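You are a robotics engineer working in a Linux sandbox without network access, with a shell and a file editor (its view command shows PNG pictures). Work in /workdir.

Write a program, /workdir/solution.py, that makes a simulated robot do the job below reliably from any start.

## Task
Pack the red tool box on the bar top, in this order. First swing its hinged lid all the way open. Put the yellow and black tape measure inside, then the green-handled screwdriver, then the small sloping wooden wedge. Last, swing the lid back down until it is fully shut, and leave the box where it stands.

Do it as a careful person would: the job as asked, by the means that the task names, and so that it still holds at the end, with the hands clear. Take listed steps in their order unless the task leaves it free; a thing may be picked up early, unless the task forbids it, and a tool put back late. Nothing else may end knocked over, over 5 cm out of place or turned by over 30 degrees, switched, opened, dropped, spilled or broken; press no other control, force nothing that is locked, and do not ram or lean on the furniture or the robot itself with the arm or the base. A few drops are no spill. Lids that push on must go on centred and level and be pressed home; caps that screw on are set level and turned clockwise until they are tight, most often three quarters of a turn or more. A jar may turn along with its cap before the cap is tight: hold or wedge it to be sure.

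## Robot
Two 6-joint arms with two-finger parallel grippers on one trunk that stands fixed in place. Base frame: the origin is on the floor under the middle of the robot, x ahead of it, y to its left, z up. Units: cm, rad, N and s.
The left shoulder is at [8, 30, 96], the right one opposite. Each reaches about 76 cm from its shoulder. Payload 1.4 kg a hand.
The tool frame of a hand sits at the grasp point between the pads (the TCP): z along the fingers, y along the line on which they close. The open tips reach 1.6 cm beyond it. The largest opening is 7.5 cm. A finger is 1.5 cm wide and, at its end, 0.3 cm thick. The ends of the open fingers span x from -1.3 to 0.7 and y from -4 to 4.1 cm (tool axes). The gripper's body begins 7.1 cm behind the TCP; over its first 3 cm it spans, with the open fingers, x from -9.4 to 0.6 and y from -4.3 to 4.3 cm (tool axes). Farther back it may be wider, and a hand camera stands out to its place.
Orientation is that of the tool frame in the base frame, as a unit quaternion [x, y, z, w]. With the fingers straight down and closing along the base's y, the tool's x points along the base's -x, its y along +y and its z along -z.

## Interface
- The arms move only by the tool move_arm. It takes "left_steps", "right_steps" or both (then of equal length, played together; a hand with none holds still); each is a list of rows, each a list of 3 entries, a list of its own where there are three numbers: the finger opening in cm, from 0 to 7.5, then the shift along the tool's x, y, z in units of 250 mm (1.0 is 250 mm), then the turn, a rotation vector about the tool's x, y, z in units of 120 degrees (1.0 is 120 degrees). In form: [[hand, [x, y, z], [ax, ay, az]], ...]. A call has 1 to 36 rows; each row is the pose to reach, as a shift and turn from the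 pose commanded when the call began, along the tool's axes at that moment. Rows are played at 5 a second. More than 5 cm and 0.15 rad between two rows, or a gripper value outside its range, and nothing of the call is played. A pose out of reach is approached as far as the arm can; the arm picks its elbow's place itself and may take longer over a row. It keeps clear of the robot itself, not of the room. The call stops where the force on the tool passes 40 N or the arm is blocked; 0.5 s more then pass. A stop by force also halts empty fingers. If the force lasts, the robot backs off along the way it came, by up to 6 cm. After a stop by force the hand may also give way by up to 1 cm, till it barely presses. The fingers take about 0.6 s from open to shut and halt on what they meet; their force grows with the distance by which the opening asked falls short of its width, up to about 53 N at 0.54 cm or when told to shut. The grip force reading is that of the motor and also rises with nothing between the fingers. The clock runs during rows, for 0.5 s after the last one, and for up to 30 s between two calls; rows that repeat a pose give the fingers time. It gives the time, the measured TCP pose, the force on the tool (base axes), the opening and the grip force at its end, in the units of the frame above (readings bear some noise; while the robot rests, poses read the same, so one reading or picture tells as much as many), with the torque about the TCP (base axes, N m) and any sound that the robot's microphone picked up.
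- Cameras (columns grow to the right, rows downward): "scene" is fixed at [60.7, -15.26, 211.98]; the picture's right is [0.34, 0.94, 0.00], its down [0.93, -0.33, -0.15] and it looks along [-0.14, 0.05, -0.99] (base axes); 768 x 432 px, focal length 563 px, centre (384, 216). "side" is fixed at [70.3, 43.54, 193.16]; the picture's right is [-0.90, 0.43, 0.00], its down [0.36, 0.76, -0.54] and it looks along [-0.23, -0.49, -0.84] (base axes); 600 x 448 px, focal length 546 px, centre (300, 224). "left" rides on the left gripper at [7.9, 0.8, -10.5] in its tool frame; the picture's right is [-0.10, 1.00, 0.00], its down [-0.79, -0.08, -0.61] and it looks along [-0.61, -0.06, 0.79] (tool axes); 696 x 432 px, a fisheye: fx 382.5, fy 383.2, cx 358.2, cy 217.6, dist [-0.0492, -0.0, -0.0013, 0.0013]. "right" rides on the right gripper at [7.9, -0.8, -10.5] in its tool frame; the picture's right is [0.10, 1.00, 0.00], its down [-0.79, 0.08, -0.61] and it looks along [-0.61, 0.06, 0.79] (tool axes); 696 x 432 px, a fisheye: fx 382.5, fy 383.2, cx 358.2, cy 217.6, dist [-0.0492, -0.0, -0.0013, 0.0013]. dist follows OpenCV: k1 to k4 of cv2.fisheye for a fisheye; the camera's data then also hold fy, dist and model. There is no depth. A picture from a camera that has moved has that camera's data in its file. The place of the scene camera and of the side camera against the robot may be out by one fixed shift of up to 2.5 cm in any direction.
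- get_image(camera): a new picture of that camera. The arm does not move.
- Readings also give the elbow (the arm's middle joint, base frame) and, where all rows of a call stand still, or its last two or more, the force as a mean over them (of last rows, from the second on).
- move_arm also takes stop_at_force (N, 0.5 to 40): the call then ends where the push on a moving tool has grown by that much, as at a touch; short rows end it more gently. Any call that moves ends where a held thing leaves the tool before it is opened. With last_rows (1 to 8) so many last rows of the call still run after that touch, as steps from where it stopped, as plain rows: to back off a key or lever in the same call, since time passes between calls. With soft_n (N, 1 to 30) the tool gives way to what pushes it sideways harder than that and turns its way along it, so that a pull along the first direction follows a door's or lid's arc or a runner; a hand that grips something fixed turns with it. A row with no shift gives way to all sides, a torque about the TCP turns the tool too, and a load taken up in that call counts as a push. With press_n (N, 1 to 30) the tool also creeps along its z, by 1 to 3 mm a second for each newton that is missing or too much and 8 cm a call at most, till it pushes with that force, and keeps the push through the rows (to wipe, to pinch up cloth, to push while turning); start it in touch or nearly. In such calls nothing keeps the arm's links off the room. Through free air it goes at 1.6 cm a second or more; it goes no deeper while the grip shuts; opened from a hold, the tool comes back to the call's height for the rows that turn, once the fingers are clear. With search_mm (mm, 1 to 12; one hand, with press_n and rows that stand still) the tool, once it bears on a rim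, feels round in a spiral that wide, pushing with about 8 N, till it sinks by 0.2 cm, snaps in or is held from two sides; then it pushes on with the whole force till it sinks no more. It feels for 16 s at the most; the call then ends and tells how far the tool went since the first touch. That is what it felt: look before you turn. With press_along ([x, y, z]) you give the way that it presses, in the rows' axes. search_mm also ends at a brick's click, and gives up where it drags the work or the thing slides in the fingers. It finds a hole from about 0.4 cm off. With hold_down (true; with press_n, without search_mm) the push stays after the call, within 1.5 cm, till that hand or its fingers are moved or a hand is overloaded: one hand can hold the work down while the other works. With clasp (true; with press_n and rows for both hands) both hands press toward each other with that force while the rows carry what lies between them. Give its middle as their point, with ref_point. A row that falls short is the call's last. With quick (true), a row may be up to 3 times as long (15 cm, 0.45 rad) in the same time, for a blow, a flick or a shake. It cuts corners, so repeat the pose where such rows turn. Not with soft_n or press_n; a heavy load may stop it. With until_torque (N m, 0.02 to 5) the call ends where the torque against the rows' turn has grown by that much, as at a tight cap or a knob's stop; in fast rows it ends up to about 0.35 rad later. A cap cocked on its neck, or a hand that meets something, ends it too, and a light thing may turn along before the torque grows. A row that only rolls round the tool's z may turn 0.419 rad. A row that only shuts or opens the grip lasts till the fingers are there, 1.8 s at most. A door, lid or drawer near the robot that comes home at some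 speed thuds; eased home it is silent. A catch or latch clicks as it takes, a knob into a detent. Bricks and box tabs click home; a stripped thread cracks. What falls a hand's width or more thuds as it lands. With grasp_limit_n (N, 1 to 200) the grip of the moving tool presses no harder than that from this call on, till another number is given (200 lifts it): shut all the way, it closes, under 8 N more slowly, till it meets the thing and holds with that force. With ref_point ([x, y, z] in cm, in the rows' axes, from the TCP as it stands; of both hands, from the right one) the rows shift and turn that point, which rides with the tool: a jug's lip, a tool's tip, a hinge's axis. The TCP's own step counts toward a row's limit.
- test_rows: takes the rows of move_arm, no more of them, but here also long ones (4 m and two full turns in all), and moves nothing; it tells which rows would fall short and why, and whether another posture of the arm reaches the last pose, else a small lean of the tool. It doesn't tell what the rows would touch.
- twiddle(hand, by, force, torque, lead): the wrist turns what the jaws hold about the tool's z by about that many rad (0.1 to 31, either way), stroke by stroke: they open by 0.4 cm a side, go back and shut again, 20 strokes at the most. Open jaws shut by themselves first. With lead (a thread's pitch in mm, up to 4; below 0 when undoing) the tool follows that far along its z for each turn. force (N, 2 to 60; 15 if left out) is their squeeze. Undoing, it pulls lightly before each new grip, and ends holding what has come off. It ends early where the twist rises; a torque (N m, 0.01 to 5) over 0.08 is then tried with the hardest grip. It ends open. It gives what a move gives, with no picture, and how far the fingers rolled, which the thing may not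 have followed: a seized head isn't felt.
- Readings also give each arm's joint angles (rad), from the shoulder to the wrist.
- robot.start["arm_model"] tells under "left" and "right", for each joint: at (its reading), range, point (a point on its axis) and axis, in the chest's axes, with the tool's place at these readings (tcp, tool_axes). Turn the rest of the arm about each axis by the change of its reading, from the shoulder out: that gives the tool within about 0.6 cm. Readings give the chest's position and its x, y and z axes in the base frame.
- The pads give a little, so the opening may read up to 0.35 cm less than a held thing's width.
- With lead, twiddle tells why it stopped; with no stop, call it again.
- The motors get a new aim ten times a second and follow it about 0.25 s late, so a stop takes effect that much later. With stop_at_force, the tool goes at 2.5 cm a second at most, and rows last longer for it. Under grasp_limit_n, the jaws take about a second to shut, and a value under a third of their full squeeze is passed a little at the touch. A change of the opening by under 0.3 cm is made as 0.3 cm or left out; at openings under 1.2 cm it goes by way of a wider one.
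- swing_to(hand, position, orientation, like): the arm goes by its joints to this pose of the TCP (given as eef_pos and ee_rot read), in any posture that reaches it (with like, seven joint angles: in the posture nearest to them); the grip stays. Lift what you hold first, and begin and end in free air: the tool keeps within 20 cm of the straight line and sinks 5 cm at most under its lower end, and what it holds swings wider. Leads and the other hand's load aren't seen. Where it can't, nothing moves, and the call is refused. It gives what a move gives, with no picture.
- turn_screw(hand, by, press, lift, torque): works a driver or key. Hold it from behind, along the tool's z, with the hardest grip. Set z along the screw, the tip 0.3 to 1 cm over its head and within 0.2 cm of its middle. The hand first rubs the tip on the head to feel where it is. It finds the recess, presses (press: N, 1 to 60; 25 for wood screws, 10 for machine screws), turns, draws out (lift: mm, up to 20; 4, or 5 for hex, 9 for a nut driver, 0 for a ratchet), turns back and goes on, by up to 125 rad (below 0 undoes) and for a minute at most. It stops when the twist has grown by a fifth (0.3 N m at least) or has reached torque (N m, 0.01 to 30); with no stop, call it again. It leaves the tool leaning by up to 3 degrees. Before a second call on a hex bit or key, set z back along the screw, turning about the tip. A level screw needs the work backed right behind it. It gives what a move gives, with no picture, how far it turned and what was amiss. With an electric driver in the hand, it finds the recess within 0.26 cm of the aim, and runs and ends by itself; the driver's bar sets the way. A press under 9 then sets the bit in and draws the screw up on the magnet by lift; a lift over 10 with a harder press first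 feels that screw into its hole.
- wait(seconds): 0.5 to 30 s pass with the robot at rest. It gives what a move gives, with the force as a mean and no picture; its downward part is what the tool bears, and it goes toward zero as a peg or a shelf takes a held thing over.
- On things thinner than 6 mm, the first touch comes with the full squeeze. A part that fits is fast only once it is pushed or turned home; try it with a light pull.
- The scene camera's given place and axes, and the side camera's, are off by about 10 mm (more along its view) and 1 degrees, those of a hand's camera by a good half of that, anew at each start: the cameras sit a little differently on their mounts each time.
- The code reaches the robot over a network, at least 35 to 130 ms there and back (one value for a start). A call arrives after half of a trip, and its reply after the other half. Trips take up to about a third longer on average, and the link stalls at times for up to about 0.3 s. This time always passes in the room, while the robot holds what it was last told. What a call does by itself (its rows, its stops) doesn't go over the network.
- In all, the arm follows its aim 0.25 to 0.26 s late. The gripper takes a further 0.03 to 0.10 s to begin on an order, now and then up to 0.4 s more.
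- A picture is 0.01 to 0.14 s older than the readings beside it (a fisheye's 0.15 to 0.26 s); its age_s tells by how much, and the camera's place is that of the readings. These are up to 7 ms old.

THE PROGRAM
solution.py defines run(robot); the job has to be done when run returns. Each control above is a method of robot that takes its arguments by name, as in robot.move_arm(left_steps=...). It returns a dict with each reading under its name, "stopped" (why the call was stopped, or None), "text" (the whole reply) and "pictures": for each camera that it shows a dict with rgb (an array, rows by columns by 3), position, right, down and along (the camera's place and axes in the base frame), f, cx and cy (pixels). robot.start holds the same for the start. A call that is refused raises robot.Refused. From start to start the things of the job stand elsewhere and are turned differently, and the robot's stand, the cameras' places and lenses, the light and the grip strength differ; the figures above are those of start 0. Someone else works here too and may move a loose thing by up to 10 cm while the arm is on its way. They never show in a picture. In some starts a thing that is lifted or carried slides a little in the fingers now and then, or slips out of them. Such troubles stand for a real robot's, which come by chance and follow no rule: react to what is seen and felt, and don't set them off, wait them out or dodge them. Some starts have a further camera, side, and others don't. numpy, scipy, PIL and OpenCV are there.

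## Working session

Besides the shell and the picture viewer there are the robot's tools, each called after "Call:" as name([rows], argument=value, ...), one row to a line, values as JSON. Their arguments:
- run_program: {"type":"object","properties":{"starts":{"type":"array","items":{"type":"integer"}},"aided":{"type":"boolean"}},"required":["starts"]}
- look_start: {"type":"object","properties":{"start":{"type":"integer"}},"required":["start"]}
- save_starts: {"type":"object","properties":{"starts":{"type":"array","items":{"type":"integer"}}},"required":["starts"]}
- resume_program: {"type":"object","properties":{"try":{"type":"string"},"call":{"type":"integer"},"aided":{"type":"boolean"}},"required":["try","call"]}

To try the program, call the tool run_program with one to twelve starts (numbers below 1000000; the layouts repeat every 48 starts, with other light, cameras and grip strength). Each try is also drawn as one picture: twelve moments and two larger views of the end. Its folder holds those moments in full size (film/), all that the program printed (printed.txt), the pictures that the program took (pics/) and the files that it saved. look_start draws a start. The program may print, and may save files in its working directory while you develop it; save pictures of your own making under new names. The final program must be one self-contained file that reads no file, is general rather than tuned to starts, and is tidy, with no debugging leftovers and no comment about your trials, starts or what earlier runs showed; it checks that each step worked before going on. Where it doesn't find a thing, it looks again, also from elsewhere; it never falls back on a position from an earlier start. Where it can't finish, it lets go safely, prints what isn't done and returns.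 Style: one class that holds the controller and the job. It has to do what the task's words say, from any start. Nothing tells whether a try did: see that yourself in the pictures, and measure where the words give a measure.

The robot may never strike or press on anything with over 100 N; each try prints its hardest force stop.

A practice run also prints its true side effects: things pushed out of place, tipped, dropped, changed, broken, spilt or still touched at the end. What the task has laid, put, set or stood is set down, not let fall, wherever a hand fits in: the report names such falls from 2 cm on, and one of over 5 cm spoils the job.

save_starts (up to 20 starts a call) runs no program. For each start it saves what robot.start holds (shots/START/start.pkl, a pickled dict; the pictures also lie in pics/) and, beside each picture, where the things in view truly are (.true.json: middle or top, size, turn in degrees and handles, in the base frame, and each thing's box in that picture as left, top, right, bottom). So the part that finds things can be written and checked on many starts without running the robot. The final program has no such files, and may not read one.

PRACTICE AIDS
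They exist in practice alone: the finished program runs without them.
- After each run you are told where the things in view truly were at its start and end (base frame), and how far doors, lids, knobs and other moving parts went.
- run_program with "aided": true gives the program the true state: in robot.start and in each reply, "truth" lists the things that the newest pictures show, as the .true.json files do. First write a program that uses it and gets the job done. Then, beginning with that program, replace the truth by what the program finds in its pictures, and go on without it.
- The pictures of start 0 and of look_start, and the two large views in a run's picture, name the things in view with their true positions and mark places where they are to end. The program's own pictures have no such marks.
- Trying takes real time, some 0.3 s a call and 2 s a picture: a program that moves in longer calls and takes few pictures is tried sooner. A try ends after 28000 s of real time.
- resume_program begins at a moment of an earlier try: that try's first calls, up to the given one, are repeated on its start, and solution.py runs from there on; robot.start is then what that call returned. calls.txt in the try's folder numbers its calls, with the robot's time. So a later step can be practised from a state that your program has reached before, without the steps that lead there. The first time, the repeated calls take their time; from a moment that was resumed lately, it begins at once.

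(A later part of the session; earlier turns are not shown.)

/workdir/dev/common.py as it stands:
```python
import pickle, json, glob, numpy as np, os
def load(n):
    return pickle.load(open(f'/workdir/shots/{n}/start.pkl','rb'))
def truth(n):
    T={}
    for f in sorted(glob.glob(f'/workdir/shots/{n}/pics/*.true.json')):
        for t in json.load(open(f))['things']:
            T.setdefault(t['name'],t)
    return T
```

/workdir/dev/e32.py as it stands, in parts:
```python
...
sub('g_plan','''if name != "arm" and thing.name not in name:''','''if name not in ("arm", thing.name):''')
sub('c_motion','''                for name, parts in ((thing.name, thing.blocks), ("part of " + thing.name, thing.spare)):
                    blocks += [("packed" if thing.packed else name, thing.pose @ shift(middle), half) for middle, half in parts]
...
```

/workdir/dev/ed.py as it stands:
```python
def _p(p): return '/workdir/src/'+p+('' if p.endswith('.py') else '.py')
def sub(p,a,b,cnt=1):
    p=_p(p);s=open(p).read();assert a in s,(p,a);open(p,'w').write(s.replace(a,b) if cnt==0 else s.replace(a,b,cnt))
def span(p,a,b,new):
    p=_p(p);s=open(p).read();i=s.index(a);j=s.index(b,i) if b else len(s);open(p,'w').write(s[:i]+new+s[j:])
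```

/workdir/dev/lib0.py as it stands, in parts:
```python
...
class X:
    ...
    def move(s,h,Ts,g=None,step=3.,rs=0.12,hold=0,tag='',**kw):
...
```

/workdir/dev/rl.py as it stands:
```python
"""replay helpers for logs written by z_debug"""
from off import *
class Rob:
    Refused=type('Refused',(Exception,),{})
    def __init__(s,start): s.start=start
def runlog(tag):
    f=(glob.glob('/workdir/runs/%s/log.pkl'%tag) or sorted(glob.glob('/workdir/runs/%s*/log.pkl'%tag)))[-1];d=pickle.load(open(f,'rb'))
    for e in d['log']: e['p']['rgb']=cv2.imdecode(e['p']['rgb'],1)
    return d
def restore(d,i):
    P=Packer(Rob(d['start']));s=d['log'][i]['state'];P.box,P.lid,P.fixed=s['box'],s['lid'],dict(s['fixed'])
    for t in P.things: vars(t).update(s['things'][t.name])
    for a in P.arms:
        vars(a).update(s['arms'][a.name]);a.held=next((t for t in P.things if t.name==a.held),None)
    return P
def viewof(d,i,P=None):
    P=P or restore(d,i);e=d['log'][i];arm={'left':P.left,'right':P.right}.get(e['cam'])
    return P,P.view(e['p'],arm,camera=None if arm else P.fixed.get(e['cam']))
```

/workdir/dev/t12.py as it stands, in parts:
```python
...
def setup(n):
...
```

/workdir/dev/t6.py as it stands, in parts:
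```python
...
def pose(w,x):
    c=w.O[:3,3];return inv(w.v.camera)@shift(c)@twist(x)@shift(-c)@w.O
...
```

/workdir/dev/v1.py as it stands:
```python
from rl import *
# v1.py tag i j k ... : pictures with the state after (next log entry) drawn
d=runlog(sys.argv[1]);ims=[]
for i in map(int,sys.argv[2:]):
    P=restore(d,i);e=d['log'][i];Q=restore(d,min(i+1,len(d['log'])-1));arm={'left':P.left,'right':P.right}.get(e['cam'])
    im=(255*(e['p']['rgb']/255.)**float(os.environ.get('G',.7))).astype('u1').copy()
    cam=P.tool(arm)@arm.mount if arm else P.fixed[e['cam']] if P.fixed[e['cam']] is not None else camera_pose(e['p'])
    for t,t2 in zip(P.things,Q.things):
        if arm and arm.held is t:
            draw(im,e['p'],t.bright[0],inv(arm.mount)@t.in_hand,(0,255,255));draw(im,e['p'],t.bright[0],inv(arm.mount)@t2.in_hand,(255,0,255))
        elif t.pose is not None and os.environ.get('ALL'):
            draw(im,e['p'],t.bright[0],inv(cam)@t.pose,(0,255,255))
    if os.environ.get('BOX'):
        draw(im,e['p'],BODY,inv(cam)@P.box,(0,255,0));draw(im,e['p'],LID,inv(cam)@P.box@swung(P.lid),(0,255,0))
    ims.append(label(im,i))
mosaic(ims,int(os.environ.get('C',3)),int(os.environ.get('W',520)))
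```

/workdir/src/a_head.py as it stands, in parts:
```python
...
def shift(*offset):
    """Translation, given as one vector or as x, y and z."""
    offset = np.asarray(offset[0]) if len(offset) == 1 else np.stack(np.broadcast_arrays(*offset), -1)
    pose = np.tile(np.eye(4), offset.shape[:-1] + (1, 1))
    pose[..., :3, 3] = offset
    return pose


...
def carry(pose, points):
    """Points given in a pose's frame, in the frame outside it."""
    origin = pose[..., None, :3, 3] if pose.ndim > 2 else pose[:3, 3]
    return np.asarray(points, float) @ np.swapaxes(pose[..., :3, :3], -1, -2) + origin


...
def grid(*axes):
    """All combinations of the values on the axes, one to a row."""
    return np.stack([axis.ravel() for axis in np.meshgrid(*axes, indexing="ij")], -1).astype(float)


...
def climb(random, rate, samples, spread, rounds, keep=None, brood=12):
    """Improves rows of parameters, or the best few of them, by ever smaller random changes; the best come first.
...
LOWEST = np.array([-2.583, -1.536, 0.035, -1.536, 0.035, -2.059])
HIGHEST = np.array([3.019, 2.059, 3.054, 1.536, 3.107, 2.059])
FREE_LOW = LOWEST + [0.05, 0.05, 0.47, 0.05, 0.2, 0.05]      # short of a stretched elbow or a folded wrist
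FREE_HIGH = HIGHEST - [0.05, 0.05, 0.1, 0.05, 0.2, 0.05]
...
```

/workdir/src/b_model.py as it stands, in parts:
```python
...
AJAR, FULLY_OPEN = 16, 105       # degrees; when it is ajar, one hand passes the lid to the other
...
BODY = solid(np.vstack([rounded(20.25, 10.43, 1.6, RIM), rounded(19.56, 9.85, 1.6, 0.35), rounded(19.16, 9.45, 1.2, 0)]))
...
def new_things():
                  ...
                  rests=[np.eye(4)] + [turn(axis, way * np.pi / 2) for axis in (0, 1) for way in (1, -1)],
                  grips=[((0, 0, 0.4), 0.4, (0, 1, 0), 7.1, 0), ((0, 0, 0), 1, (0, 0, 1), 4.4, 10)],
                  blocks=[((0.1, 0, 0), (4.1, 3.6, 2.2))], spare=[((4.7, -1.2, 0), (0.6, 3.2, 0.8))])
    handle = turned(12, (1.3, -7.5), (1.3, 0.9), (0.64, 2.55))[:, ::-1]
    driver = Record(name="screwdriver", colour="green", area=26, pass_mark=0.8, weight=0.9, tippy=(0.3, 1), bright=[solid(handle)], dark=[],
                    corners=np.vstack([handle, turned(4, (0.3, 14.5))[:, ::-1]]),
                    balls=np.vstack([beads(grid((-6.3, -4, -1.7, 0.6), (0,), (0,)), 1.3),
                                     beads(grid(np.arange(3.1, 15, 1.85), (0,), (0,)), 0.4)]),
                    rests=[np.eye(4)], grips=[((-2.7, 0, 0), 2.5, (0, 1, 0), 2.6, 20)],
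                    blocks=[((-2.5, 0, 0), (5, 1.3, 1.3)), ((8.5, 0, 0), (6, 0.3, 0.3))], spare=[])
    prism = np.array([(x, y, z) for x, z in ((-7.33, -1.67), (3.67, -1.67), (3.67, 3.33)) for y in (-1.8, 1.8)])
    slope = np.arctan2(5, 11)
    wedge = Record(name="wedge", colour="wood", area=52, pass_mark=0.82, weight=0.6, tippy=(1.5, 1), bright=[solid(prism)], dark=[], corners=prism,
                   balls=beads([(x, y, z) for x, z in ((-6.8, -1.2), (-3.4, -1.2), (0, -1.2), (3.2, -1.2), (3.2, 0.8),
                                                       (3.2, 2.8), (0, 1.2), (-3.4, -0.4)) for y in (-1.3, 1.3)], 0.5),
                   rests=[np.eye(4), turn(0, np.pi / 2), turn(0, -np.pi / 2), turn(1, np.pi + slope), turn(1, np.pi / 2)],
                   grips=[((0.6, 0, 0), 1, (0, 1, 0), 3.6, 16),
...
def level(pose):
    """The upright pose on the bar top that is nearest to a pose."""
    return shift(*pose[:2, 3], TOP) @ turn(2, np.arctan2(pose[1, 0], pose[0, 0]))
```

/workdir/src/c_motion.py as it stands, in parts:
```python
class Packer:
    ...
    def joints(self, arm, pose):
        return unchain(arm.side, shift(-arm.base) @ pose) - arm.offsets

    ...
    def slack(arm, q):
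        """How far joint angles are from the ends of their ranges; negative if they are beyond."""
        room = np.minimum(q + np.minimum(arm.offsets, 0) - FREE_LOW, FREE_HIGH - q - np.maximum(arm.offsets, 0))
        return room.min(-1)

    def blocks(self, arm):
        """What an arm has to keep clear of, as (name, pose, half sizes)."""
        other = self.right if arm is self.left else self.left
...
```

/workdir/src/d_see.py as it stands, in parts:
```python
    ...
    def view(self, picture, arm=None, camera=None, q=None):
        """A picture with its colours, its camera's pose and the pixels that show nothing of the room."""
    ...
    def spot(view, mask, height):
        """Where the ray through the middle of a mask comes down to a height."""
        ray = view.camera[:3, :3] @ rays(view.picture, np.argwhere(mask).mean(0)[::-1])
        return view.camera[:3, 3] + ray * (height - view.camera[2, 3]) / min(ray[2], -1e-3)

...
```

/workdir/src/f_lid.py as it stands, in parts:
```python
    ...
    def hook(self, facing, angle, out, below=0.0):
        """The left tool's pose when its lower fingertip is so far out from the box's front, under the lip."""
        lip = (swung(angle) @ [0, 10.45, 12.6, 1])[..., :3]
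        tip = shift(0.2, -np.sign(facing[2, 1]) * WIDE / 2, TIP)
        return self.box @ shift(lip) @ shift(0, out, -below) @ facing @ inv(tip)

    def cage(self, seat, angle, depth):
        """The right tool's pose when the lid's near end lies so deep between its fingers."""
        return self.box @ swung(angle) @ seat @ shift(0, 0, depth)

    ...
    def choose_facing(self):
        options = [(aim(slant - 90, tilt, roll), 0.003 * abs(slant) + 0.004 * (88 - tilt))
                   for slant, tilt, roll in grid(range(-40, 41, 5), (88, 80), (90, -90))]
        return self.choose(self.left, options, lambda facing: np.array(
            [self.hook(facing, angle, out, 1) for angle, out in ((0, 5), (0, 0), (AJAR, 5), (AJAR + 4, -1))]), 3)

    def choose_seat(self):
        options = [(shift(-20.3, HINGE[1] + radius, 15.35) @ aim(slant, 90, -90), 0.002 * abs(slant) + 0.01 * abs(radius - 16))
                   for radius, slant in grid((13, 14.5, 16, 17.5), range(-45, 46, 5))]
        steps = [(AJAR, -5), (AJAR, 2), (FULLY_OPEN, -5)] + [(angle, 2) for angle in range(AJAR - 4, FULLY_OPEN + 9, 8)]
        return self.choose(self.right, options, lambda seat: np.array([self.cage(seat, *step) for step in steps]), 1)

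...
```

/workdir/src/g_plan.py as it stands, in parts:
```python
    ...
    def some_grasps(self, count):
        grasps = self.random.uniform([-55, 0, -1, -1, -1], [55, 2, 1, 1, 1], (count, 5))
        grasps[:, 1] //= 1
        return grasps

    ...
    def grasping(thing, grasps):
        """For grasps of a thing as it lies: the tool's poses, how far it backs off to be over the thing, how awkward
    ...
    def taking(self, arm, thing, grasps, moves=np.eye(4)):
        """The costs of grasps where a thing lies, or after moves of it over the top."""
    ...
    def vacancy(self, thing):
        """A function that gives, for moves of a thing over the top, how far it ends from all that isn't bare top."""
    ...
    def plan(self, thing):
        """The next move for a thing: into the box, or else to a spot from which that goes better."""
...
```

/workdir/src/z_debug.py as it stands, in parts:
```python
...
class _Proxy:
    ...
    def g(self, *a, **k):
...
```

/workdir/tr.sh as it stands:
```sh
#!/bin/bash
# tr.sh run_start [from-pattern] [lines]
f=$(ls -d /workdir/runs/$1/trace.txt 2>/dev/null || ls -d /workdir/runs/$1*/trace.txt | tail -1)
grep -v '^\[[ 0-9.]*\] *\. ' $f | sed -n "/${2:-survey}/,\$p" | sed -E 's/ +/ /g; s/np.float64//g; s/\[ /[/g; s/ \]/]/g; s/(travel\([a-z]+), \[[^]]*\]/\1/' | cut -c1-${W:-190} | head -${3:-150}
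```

View /workdir/dev/c.jpg

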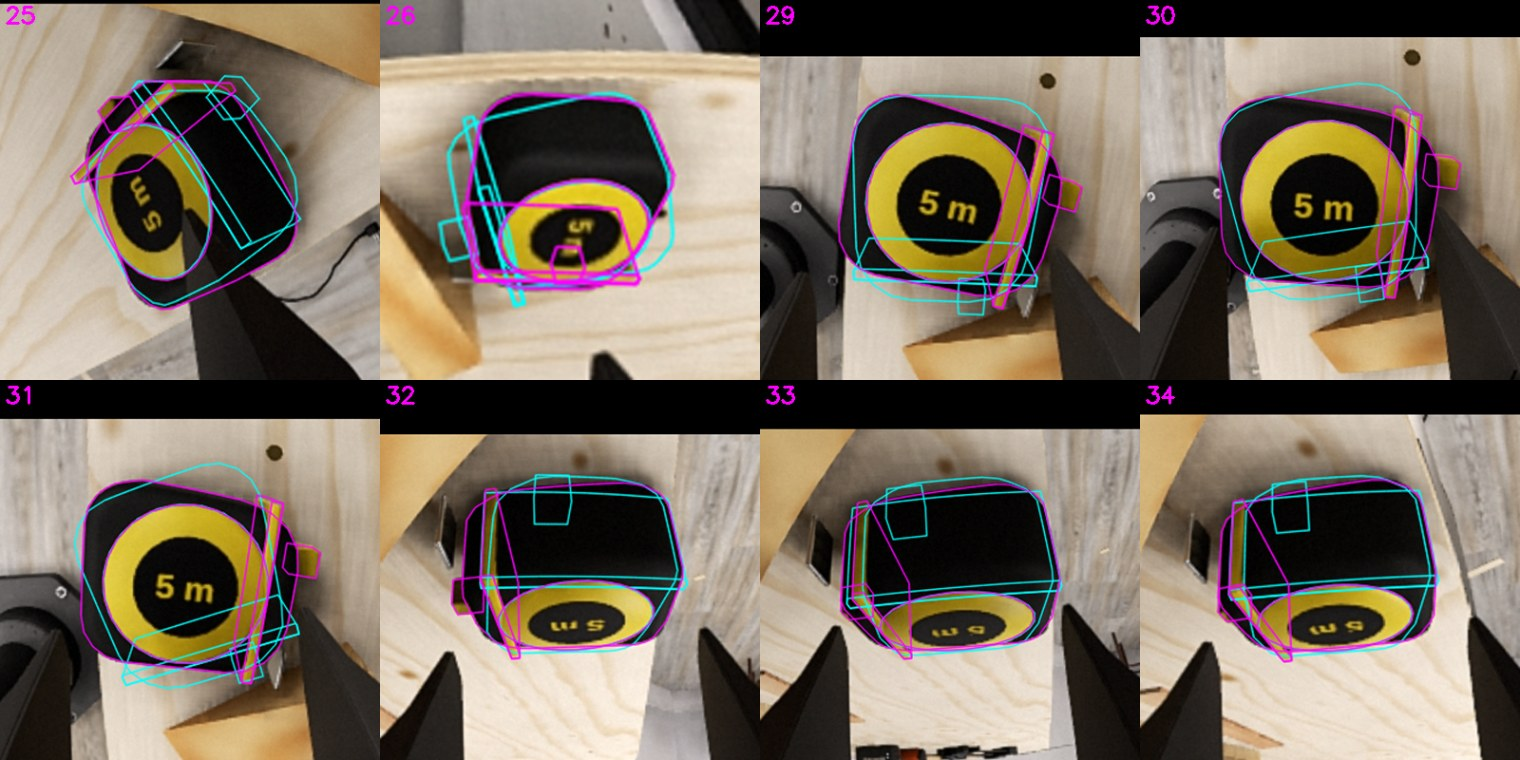

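```bash
cd /workdir; ./tr.sh 024_start3002 '> drag' 400 | grep -v 'so far\|landings\|picture\|confirm\|locate\|> plan\|grip(' | head -50 | cut -c1-170; ./tr.sh 024_start2031 '> pick(right, screw' 26 | cut -c1-200; grep -E "^\[1(3[6-9]|4[0-9]|5[0-5]) " runs/024_start2031/trace.txt | grep ' \. ' | cut -c1-150
```

```text
[126 237.3] > drag(right, screwdriver, <[70.67 -37.72 93.31] z[0.76 0.31 -0.57]>, <[-17.67 1.15 0.] z[0. 0. 1.]>)
[128 250.2] = travel(right) -> True miss [-0.09 -0.21 0.19 0. -0.01 -0.] w 0.00 
[129 250.2] = sight(view, screwdriver) -> True <[72.12 -37.11 91.22] z[0. -0. 1.]> yaw -31 s1.30 | err [-0.73 -0.76 0.42] 2 deg 
[130 252.2] = slide(right, <[70.99 -37.55 95.09] z[0.75 0.33 -0.57]>) -> True miss [-0.08 -0.22 -0.09 0. -0. -0.] w 0.00 
[130 252.2] = settle(right, 0.30) -> True miss [-0.08 -0.22 -0.09 0. -0. -0.] w 0.00 
[131 255.1] = slide(right, <[70.99 -37.55 93.59] z[0.75 0.33 -0.57]>, 0.70, [0, 0, -5]) -> True miss [0.08 -0.09 -0.06 0. 0. 0.] w 0.00 
[132 260.7] = slide(right, <[53.32 -36.4 93.59] z[0.75 0.33 -0.57]>, 0.90, [-2.49 0.16 -5.]) -> True miss [-2.52 -1.49 -0.53 0.05 -0.07 -0.06] w 0.00 
[133 263.3] = slide(right, <[53.32 -36.4 98.59] z[0.75 0.33 -0.57]>, 1.50, [0. 0. 0.]) -> True miss [-0.23 -0.04 -0.07 0. -0. -0.] w 0.00 
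[134 265.2] < drag -> None 
[135 265.2] = sight(view, screwdriver) -> True <[72.07 -36.87 91.01] z[-0. 0. 1.]> yaw -34 s1.04 | err [-1.01 -0.97 0.21] 0 deg 
[137 271.2] = travel(right) -> True miss [-0.06 0.15 0.15 -0.01 0.01 -0.01] w 7.50 
[138 271.2] < plan -> move(right drag[-19.14 1.03] cost 9.5) (4s cpu)
[138 271.2] > drag(right, screwdriver, <[70.91 -37.23 93.37] z[0.8 0.17 -0.57]>, <[-19.14 1.03 0.] z[0. 0. 1.]>)
[140 278.3] = travel(right) -> True miss [0.08 -0.19 0.2 -0. 0. -0.] w 0.00 
[141 278.3] = sight(view, screwdriver) -> True <[71.44 -36.51 91.41] z[0. -0. 1.]> yaw -33 s0.96 | err [-1.64 -0.61 0.61] 1 deg 
[142 280.2] = slide(right, <[70.29 -36.88 95.27] z[0.8 0.18 -0.58]>) -> True miss [-0.16 0.07 -0.1 -0. -0. -0.01] w 0.00 
[142 280.2] = settle(right, 0.30) -> True miss [-0.16 0.07 -0.1 -0. -0. -0.01] w 0.00 
[143 283.4] = slide(right, <[70.29 -36.88 93.77] z[0.8 0.18 -0.58]>, 0.70, [0, 0, -5]) -> True miss [-2.71 1.23 -0.5 -0.04 -0.08 -0.03] w 0.00 
[144 289.2] = slide(right, <[51.15 -35.84 93.77] z[0.8 0.18 -0.58]>, 0.90, [-2.5 0.13 -5.]) -> True miss [-3. 1.24 -0.41 -0.04 -0.09 -0.04] w 0.00 
[145 291.9] = slide(right, <[51.15 -35.84 98.77] z[0.8 0.18 -0.58]>, 1.50, [0. 0. 0.]) -> True miss [-0.2 0.08 0.02 0. -0. 0.] w 0.00 
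[146 293.7] < drag -> None 
[147 293.7] = sight(view, screwdriver) -> True <[72.19 -36.22 91.07] z[0. -0. 1.]> yaw -31 s1.00 | err [-1.19 -0.87 0.27] 0 deg 
[149 301.0] = travel(right) -> True miss [-0.08 0.01 0.09 -0.01 0. -0.] w 7.48 
[150 301.0] < plan -> move(right drag[-17.47 1.68] cost 8.2) (5s cpu)
[150 301.0] > drag(right, screwdriver, <[71.03 -36.6 93.42] z[0.8 0.18 -0.57]>, <[-17.47 1.68 0.] z[0. 0. 1.]>)
[152 308.5] = travel(right) -> True miss [-0.18 -0.03 -0.11 -0. -0. 0.] w 0.00 
[153 308.5] = sight(view, screwdriver) -> True <[72.24 -35.97 91.27] z[-0. 0. 1.]> yaw -32 s0.92 | err [-1.15 -0.62 0.47] 1 deg 
[154 310.4] = slide(right, <[71.06 -36.33 95.12] z[0.8 0.16 -0.57]>) -> True miss [-0.32 0.26 -0.19 -0.01 -0.01 -0.] w 0.00 
[155 311.3] = settle(right, 0.30) -> True miss [-0.08 0.11 -0.14 0. 0. -0.] w 0.00 
[156 314.5] = slide(right, <[71.06 -36.33 93.62] z[0.8 0.16 -0.57]>, 0.70, [0, 0, -5]) -> True miss [-0.31 0.18 0.4 -0.02 -0.02 -0.01] w 0.00 
[157 319.9] = slide(right, <[53.6 -34.65 93.62] z[0.8 0.16 -0.57]>, 0.90, [-2.49 0.24 -5.]) -> True miss [-2.72 1.38 -0.3 -0.04 -0.08 -0.03] w 0.00 
[158 322.5] = slide(right, <[53.6 -34.65 98.62] z[0.8 0.16 -0.57]>, 1.50, [0. 0. 0.]) -> True miss [0.02 0.09 0.11 -0. 0.01 0.] w 0.00 
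[159 324.4] < drag -> None 
[160 324.4] = sight(view, screwdriver) -> True <[72.48 -35.97 90.97] z[0. 0. 1.]> yaw -31 s1.01 | err [-1.1 -0.82 0.17] 0 deg 
[162 330.6] = travel(right) -> True miss [-0.01 0.17 0.16 -0.01 0.01 -0.] w 7.50 
[163 330.6] < plan -> move(right drag[-18.1 -12.56] cost 7.7) (4s cpu)
[163 330.6] > drag(right, screwdriver, <[71.32 -36.35 93.32] z[0.8 0.18 -0.57]>, <[-18.1 -12.56 0.] z[0. 0. 1.]>)
[165 337.3] = travel(right) -> True miss [-0.85 0.43 -0.45 -0.01 -0.02 -0.01] w 0.00 
[166 337.3] = sight(view, screwdriver) -> True <[73.04 -35.9 92.16] z[-0. 0. 1.]> yaw -29 s1.16 | err [-0.54 -0.75 1.36] 2 deg 
[167 339.2] = slide(right, <[71.89 -36.3 96.01] z[0.79 0.2 -0.57]>) -> True miss [-0.49 0.08 -0.32 -0. -0.01 -0.01] w 0.00 
[169 340.9] = settle(right, 0.30) -> True miss [-0.01 -0.05 0.21 -0. -0.01 -0.] w 0.00 
[170 343.7] = slide(right, <[71.89 -36.3 94.51] z[0.79 0.2 -0.57]>, 0.70, [0, 0, -5]) -> True miss [-0.74 0.6 -0.19 -0.01 -0.02 -0.] w 0.00 
[171 345.3] !! move_arm stopped in row 5 (right hand): the force on the tool passed its limit at 40 N (the readings are from after the stop); the commanded pose is now th
[172 346.1] = restart(right) -> None 
[172 346.1] = slide(right, <[53.79 -48.87 94.51] z[0.79 0.2 -0.57]>, 0.90, [-2.05 -1.43 -5.]) -> False miss [0. 0. 0. 0. 0. -0.] w 0.00 
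[172 346.1] = slide(right, <[69.46 -37.75 96.43] z[0.74 0.21 -0.64]>, 1.50, [0. 0. 0.]) -> False miss [0. 0. 0. 0. 0. -0.] w 0.00 
[173 348.1] < drag -> None 
[174 348.1] = sight(view, screwdriver) -> True <[73.07 -34.38 90.78] z[0.01 -0. 1.]> yaw -24 s0.85 | err [-1.15 -1.52 -0.02] 1 deg 
[175 348.1] = travel(right) -> False miss [0.15 -2.34 0.15 0.07 -0. 0.01] w 7.42 
[176 348.1] < plan -> move(right drag[-6.03 -7.22] cost 12.0) (4s cpu)
[140 274.4] > pick(right, screwdriver, n=1 [0.42])
[141 283.5] = grip(right, 4.90) -> None miss [-0.11 0.13 0.23 -0.01 0. -0.01] w 4.90 
[142 287.2] = travel(right) -> True miss [0.06 -0.18 -0.43 0. 0. -0.] w 4.90 
[143 287.2] picture 48 right
[143 287.2] = sight(view, screwdriver) -> True <[70.12 -40.4 91.28] z[0. 0. 1.]> yaw 9 s1.02 | err [-0.04 -1.35 0.48] 2 deg 
[143 287.2] = confirm(right, screwdriver) -> True 
[143 287.2] = slide(right, <[63.55 -41.43 94.93] z[0.54 0.08 -0.84]>) -> False miss [0.06 -0.18 -0.43 0. 0. -0.] w 4.90 
[144 288.4] = settle(right, [0.25, 0.3, 0.25], 8) -> True miss [0.16 0.1 0.07 -0. 0. 0.] w 4.90 
[145 288.4] picture 49 right
[145 288.4] = sight(view, screwdriver) -> True <[69.39 -40.82 91.15] z[0. 0. 1.]> yaw 8 s1.13 | err [-0.77 -1.77 0.35] 3 deg 
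[145 288.4] = confirm(right, screwdriver) -> True 
[146 291.2] = slide(right, <[64.15 -41.56 92.69] z[0.54 0.07 -0.84]>, 0.90) -> True miss [0.03 -0.1 0.38 -0. 0. 0.] w 4.90 
[147 292.8] !! move_arm stopped in row 5 (right hand): the force on the tool passed its limit at 40 N (the readings are from after the stop); the commanded pose is now the measured one ['sto
[148 293.6] !! swing_to None ['stops so far: 1, the hardest at 40 N']
[148 293.6] = restart(right) -> None 
[148 293.6] = slide(right, <[64.71 -41.49 91.82] z[0.54 0.07 -0.84]>, 0.90) -> False miss [0. 0. 0. -0. -0. -0.] w 4.89 
[148 293.6] > release(right, 4.90)
[149 295.4] !! move_arm stopped in row 4 (right hand): the force on the tool passed its limit at 40 N (the readings are from after the stop); the commanded pose is now the measured one ['sto
[150 296.2] !! swing_to None ['stops so far: 2, the hardest at 40 N']
[150 296.2] = restart(right) -> None 
[151 297.6] !! move_arm None ['stops so far: 2, the hardest at 40 N']
[151 297.6] = grip(right, 4.90) -> None miss [0.37 0.01 0.45 -0. 0.01 0.] w 4.90 
[151 297.6] < release -> None 
[152 299.7] !! move_arm None ['stops so far: 2, the hardest at 40 N']
[152 299.7] = slide(right, <[61.71 -41.87 96.46] z[0.54 0.07 -0.84]>) -> True miss [-0.23 -0.04 0.01 0. -0.01 -0.] w 4.90 
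[152 299.7] < pick -> False 
[136  274.4]       . right 16 w 7.50 F [ 0.1 -0.5 -0.1] pos [ 30.23 -35.25 112.61]
[141  283.5]       . right 4 w 4.90 F [1.3 0.7 0.6] pos [ 29.82 -35.24 112.42]
[142  287.2]       . right 14 w 4.90 F [-10.9   1.9  -4.3] pos [ 62.53 -40.77  97.47]
[144  288.4]       . right 1 w 4.90 F [ 9.  -1.6  3. ] pos [ 62.37 -41.08  97.97]
[146  291.2]       . right 10 w 4.90 F [-14.1   3.3  -3.9] pos [ 65.11 -40.87  94.64]
[147  292.8]       . right 5 w 4.89 F [-4.   0.9 -1.8] pos [ 65.54 -40.93  93.58]
[149  295.4]         . right 4 w 4.90 F [12.9 -3.9  3.2] pos [ 64.92 -40.96  92.39]
[151  297.6]         . right 4 w 4.90 F [-8.2  2.4 -2.6] pos [ 65.37 -41.05  93.79]
[152  299.7]       . right 7 w 4.90 F [11.6 -3.6  3.8] pos [ 62.64 -41.28  97.84]
[154  306.0]       . right 4 w 4.90 F [ 9.8 -3.3  2.7] pos [ 62.51 -41.25  97.56]
[155  308.2]       . right 8 w 4.90 F [ 8.1 -2.7  2.5] pos [ 63.14 -41.56  98.18]
```

```bash
cd /workdir/dev; ALL=1 BOX=1 python v1.py 024_start3002 40 43 44 47 48 51 52 55 56
```

```text
(no output)
```

View /workdir/dev/c.jpg

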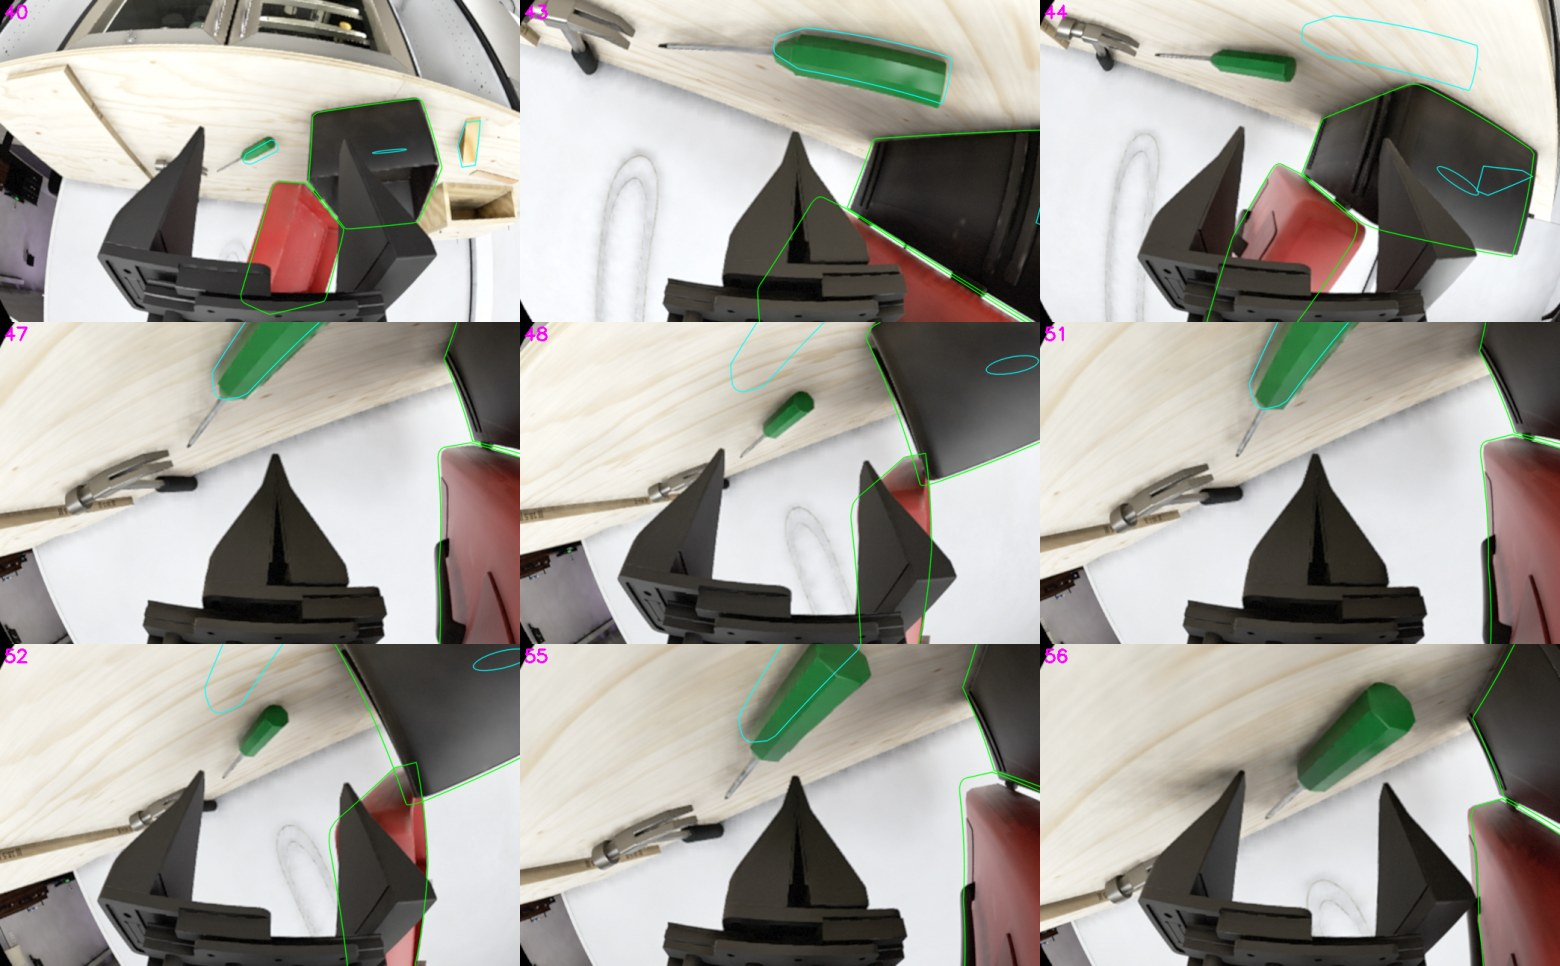

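```bash
cd /workdir/dev; cat > t25.py <<'E'
from t12 import *
for tag,i in (('024_start2031',49),('024_start2031',52),('024_start3002',55),('024_start3002',43)):
    d=pickle.load(open('/workdir/runs/%s/log.pkl'%tag,'rb'));a=d['log'][i]['state']['arms']['right'];print(tag,i,a['q'],a['command'],a['offsets'])
import re
src=open('/workdir/src/g_plan.py').read()
for n in (3,15,26,32,40,44,37,45):
  s='%d '%n
  for lid in (105,0):
    for play in (20,32,45):
        P=setup(n);P.lid=lid;th=P.things[1];g=th.grips[0];th.grips=[g[:4]+(play,)]
        v,c=climb(P.random,lambda g:P.taking(P.right,th,g),P.some_grasps(1500),np.array([10,0,.4,.4,.4]),12,16,10)
        q=P.joints(P.right,P.grasping(th,v[:1]).tools)[0]
        s+=' | %5.1f e%.2f p%3.0f s%3.0f'%(c[0],q[2],np.clip(v[0,0],-55,55),play*np.clip(v[0,3],-1,1))
        if lid==0: break
  print(s)
E
python t25.py
```

```text
024_start2031 49 [-0.24  0.85  0.7   0.94  1.33 -0.34] [-0.24  0.83  0.72  0.94  1.34 -0.34] [-0.02 -0.    0.01  0.09  0.03  0.  ]
024_start2031 52 [-0.26  0.68  1.22  0.43  1.24 -0.33] [-0.25  0.69  1.23  0.42  1.24 -0.33] [-0.02 -0.    0.01  0.09  0.03  0.  ]
024_start3002 55 [-0.19  1.04  0.59  0.56  1.23  0.31] [-0.18  1.05  0.56  0.56  1.24  0.32] [-0.02  0.    0.01  0.05 -0.01  0.02]
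024_start3002 43 [-0.18  0.97  0.65  0.59  1.11 -0.67] [-0.18  0.98  0.64  0.6   1.11 -0.67] [-0.02  0.    0.01  0.05 -0.01  0.02]
3  |   1.5 e0.63 p 45 s 14 |   1.5 e0.64 p 44 s 17 |   1.5 e0.65 p 44 s 15 |   0.3 e0.64 p 38 s  0
15  |   0.4 e0.67 p 40 s  0 |   0.4 e0.63 p 40 s  0 |   0.4 e0.63 p 40 s  0 |   0.4 e0.67 p 40 s  0
26  |  37.8 e1.00 p 55 s 20 |   4.9 e0.62 p 49 s 32 |   4.7 e0.63 p 48 s 45 |   1.8 e0.63 p 45 s 20
32  |   1.3 e0.82 p 39 s 18 |   1.3 e0.83 p 39 s 19 |   1.4 e0.83 p 40 s 17 |   0.3 e0.69 p 36 s -0
40  |   1.2 e0.63 p 28 s  0 |   1.3 e0.63 p 30 s  1 |   1.3 e0.63 p 29 s  1 |   0.2 e0.63 p 33 s  0
44  |   1.2 e0.73 p 26 s 20 |   1.2 e0.78 p 27 s 19 |   1.2 e0.78 p 27 s 19 |   0.2 e0.79 p 34 s  0
37  |   0.2 e0.74 p 23 s -0 |   0.2 e0.74 p 23 s  0 |   0.2 e0.75 p 22 s  1 |   0.1 e0.75 p 21 s -0
45  |   1.1 e0.64 p-42 s-13 |   1.1 e0.64 p-43 s-14 |   1.1 e0.66 p-42 s-14 |   1.1 e0.64 p-42 s-13
```

```bash
cd /workdir/dev; cat > e33.py <<'E'
from ed import *
sub('a_head','FREE_LOW = LOWEST + [0.05, 0.05, 0.47, 0.05, 0.2, 0.05] ','FREE_LOW = LOWEST + [0.05, 0.05, 0.52, 0.05, 0.2, 0.05] ')
sub('c_motion','''        """How far joint angles are from the ends of their ranges; negative if they are beyond."""
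        room = np.minimum(q + np.minimum(arm.offsets, 0) - FREE_LOW, FREE_HIGH - q - np.maximum(arm.offsets, 0))
        return room.min(-1)
''','''        """How far joint angles are from the ends of their ranges; negative if they are beyond.

        The elbow's last part counts for less, as it gains little reach."""
        room = np.minimum(q + np.minimum(arm.offsets, 0) - FREE_LOW, FREE_HIGH - q - np.maximum(arm.offsets, 0))
        return np.minimum(room.min(-1), np.maximum(0.42 * (q[..., 2] - FREE_LOW[2]), 0))
''')
sub('b_model','grips=[((-2.7, 0, 0), 2.5, (0, 1, 0), 2.6, 20)]','grips=[((-2.7, 0, 0), 2.5, (0, 1, 0), 2.6, 34)]')
E
python e33.py; cat > t26.py <<'E'
from t12 import *
for n in range(48):
    T=truth(n)
    if T['tool box']['centre'][0]<63: continue
    P=setup(n);f=P.choose_facing();s=P.choose_seat()
    q=P.joints(P.left,np.array([P.hook(f, angle, out, 1) for angle, out in ((0, 5), (0, 0), (AJAR, 5), (AJAR + 4, -1))]))
    q2=P.joints(P.right,np.array([P.cage(s,a,2) for a in range(12,114,8)]))
    print(n,P.box[:2,3],'hook elbow %.2f slack %.2f  cage elbow %.2f slack %.2f'%(q[:,2].min(),P.slack(P.left,q).min(),q2[:,2].min(),P.slack(P.right,q2).min()))
E
python t26.py
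```

```text
1 [63.   1.8] hook elbow 1.86 slack 0.33  cage elbow 1.81 slack 0.53
3 [ 68.  -10.9] hook elbow 1.38 slack 0.35  cage elbow 1.44 slack 0.37
4 [63.   0.9] hook elbow 1.85 slack 0.35  cage elbow 1.80 slack 0.52
5 [63.  -0.2] hook elbow 1.84 slack 0.38  cage elbow 1.80 slack 0.52
9 [63.  -6.4] hook elbow 1.75 slack 0.40  cage elbow 1.74 slack 0.42
13 [63.   4.1] hook elbow 1.88 slack 0.27  cage elbow 1.81 slack 0.53
14 [68.  -9.9] hook elbow 1.41 slack 0.36  cage elbow 1.46 slack 0.38
15 [68.  -4.8] hook elbow 1.52 slack 0.40  cage elbow 1.53 slack 0.41
17 [64.6  2. ] hook elbow 1.78 slack 0.32  cage elbow 1.74 slack 0.50
22 [63. -2.] hook elbow 1.82 slack 0.39  cage elbow 1.79 slack 0.51
25 [68.  -9.3] hook elbow 1.42 slack 0.36  cage elbow 1.47 slack 0.38
26 [68.  -8.2] hook elbow 1.45 slack 0.38  cage elbow 1.49 slack 0.39
27 [63.  -3.9] hook elbow 1.79 slack 0.40  cage elbow 1.77 slack 0.47
28 [63.  -2.2] hook elbow 1.81 slack 0.39  cage elbow 1.78 slack 0.51
29 [63.  -2.2] hook elbow 1.81 slack 0.39  cage elbow 1.78 slack 0.51
34 [63.  -1.1] hook elbow 1.83 slack 0.39  cage elbow 1.79 slack 0.52
38 [ 68.  -11.6] hook elbow 1.36 slack 0.34  cage elbow 1.42 slack 0.37
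39 [63.  14.2] hook elbow 1.98 slack 0.22  cage elbow 1.73 slack 0.49
40 [63.  17.8] hook elbow 2.02 slack 0.24  cage elbow 1.65 slack 0.46
41 [63.  15.2] hook elbow 1.98 slack 0.19  cage elbow 1.71 slack 0.49
42 [63.  19.5] hook elbow 2.00 slack 0.19  cage elbow 1.60 slack 0.44
45 [68.  -3.6] hook elbow 1.54 slack 0.40  cage elbow 1.54 slack 0.42
46 [68.  -9.8] hook elbow 1.41 slack 0.36  cage elbow 1.46 slack 0.38
```

```bash
cd /workdir/dev; cat > t27.py <<'E'
from rl import *
# t27.py tag i(first vacancy picture) thingIndex : replan from a log
tag,i,k=sys.argv[1],int(sys.argv[2]),int(sys.argv[3]);d=runlog(tag)
P=restore(d,i+1);th=P.things[k];P.park=lambda arm:None
pics={d['log'][j]['cam']:d['log'][j]['p'] for j in (i,i+1)}
P.look=lambda arm:P.view(pics[arm.name],arm)
vac=P.vacancy(th)
cells=grid(np.arange(35,85,.5),np.arange(-50,70,.5),(0,));mv=shift(cells-[*th.pose[:2,3],0])
g=vac(mv).reshape(100,-1);im=np.clip(np.stack([128-g*25,128+g*25,0*g+100],-1),0,255).astype('u1');im=cv2.resize(im,None,fx=5,fy=5,interpolation=0)
def poly(p,col): cv2.polylines(im,[cv2.convexHull(np.c_[(p[:,1]+50)*10,(p[:,0]-35)*10].astype('i4'))],True,col,2)
poly(carry(P.box,BODY.corners),(0,0,0))
for t in P.things:
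    if t.pose is not None: poly(carry(t.pose,t.corners),(255,255,255))
for r in range(int(os.environ.get('N',4))):
    t0=time.time();m=P.plan(th);print('%.0fs'%(time.time()-t0),[round(o.cost,1) for o in P.options[0]],P.options[1])
    for o in P.options[0]:
        if getattr(o,'spot',None) is not None and o.cost<30: poly(carry(o.spot@inv(level(th.pose))@th.pose,th.corners),(0,0,255));print('  spot',o.spot[:2,3],'vac',vac((o.spot@inv(level(th.pose)))[None]))
        if o.hold is None and o.cost<30: poly(carry(o.move@th.pose,th.corners),(255,0,255))
Image.fromarray(im[::-1,::-1]).save('c.jpg')
E
python t27.py 024_start5037 26 0
```

```text
4s [np.float64(20.8), np.float64(247.1), np.float64(19.8), np.float64(8.8), np.float64(20.1)] 0.2704662489544263
  spot [49.93 18.68] vac [0.6]
4s [np.float64(21.9), np.float64(247.3), np.float64(18.8), np.float64(8.8), np.float64(20.0)] 0.2705540332844368
  spot [49.77 18.93] vac [0.6]
4s [np.float64(21.1), np.float64(247.8), np.float64(23.3), np.float64(8.9), np.float64(19.5)] 0.27011211280949493
  spot [49.82 18.36] vac [0.6]
4s [np.float64(20.6), np.float64(269.0), np.float64(18.7), np.float64(8.9), np.float64(19.9)] 0.2698149167286531
  spot [49.87 18.1 ] vac [0.6]
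```

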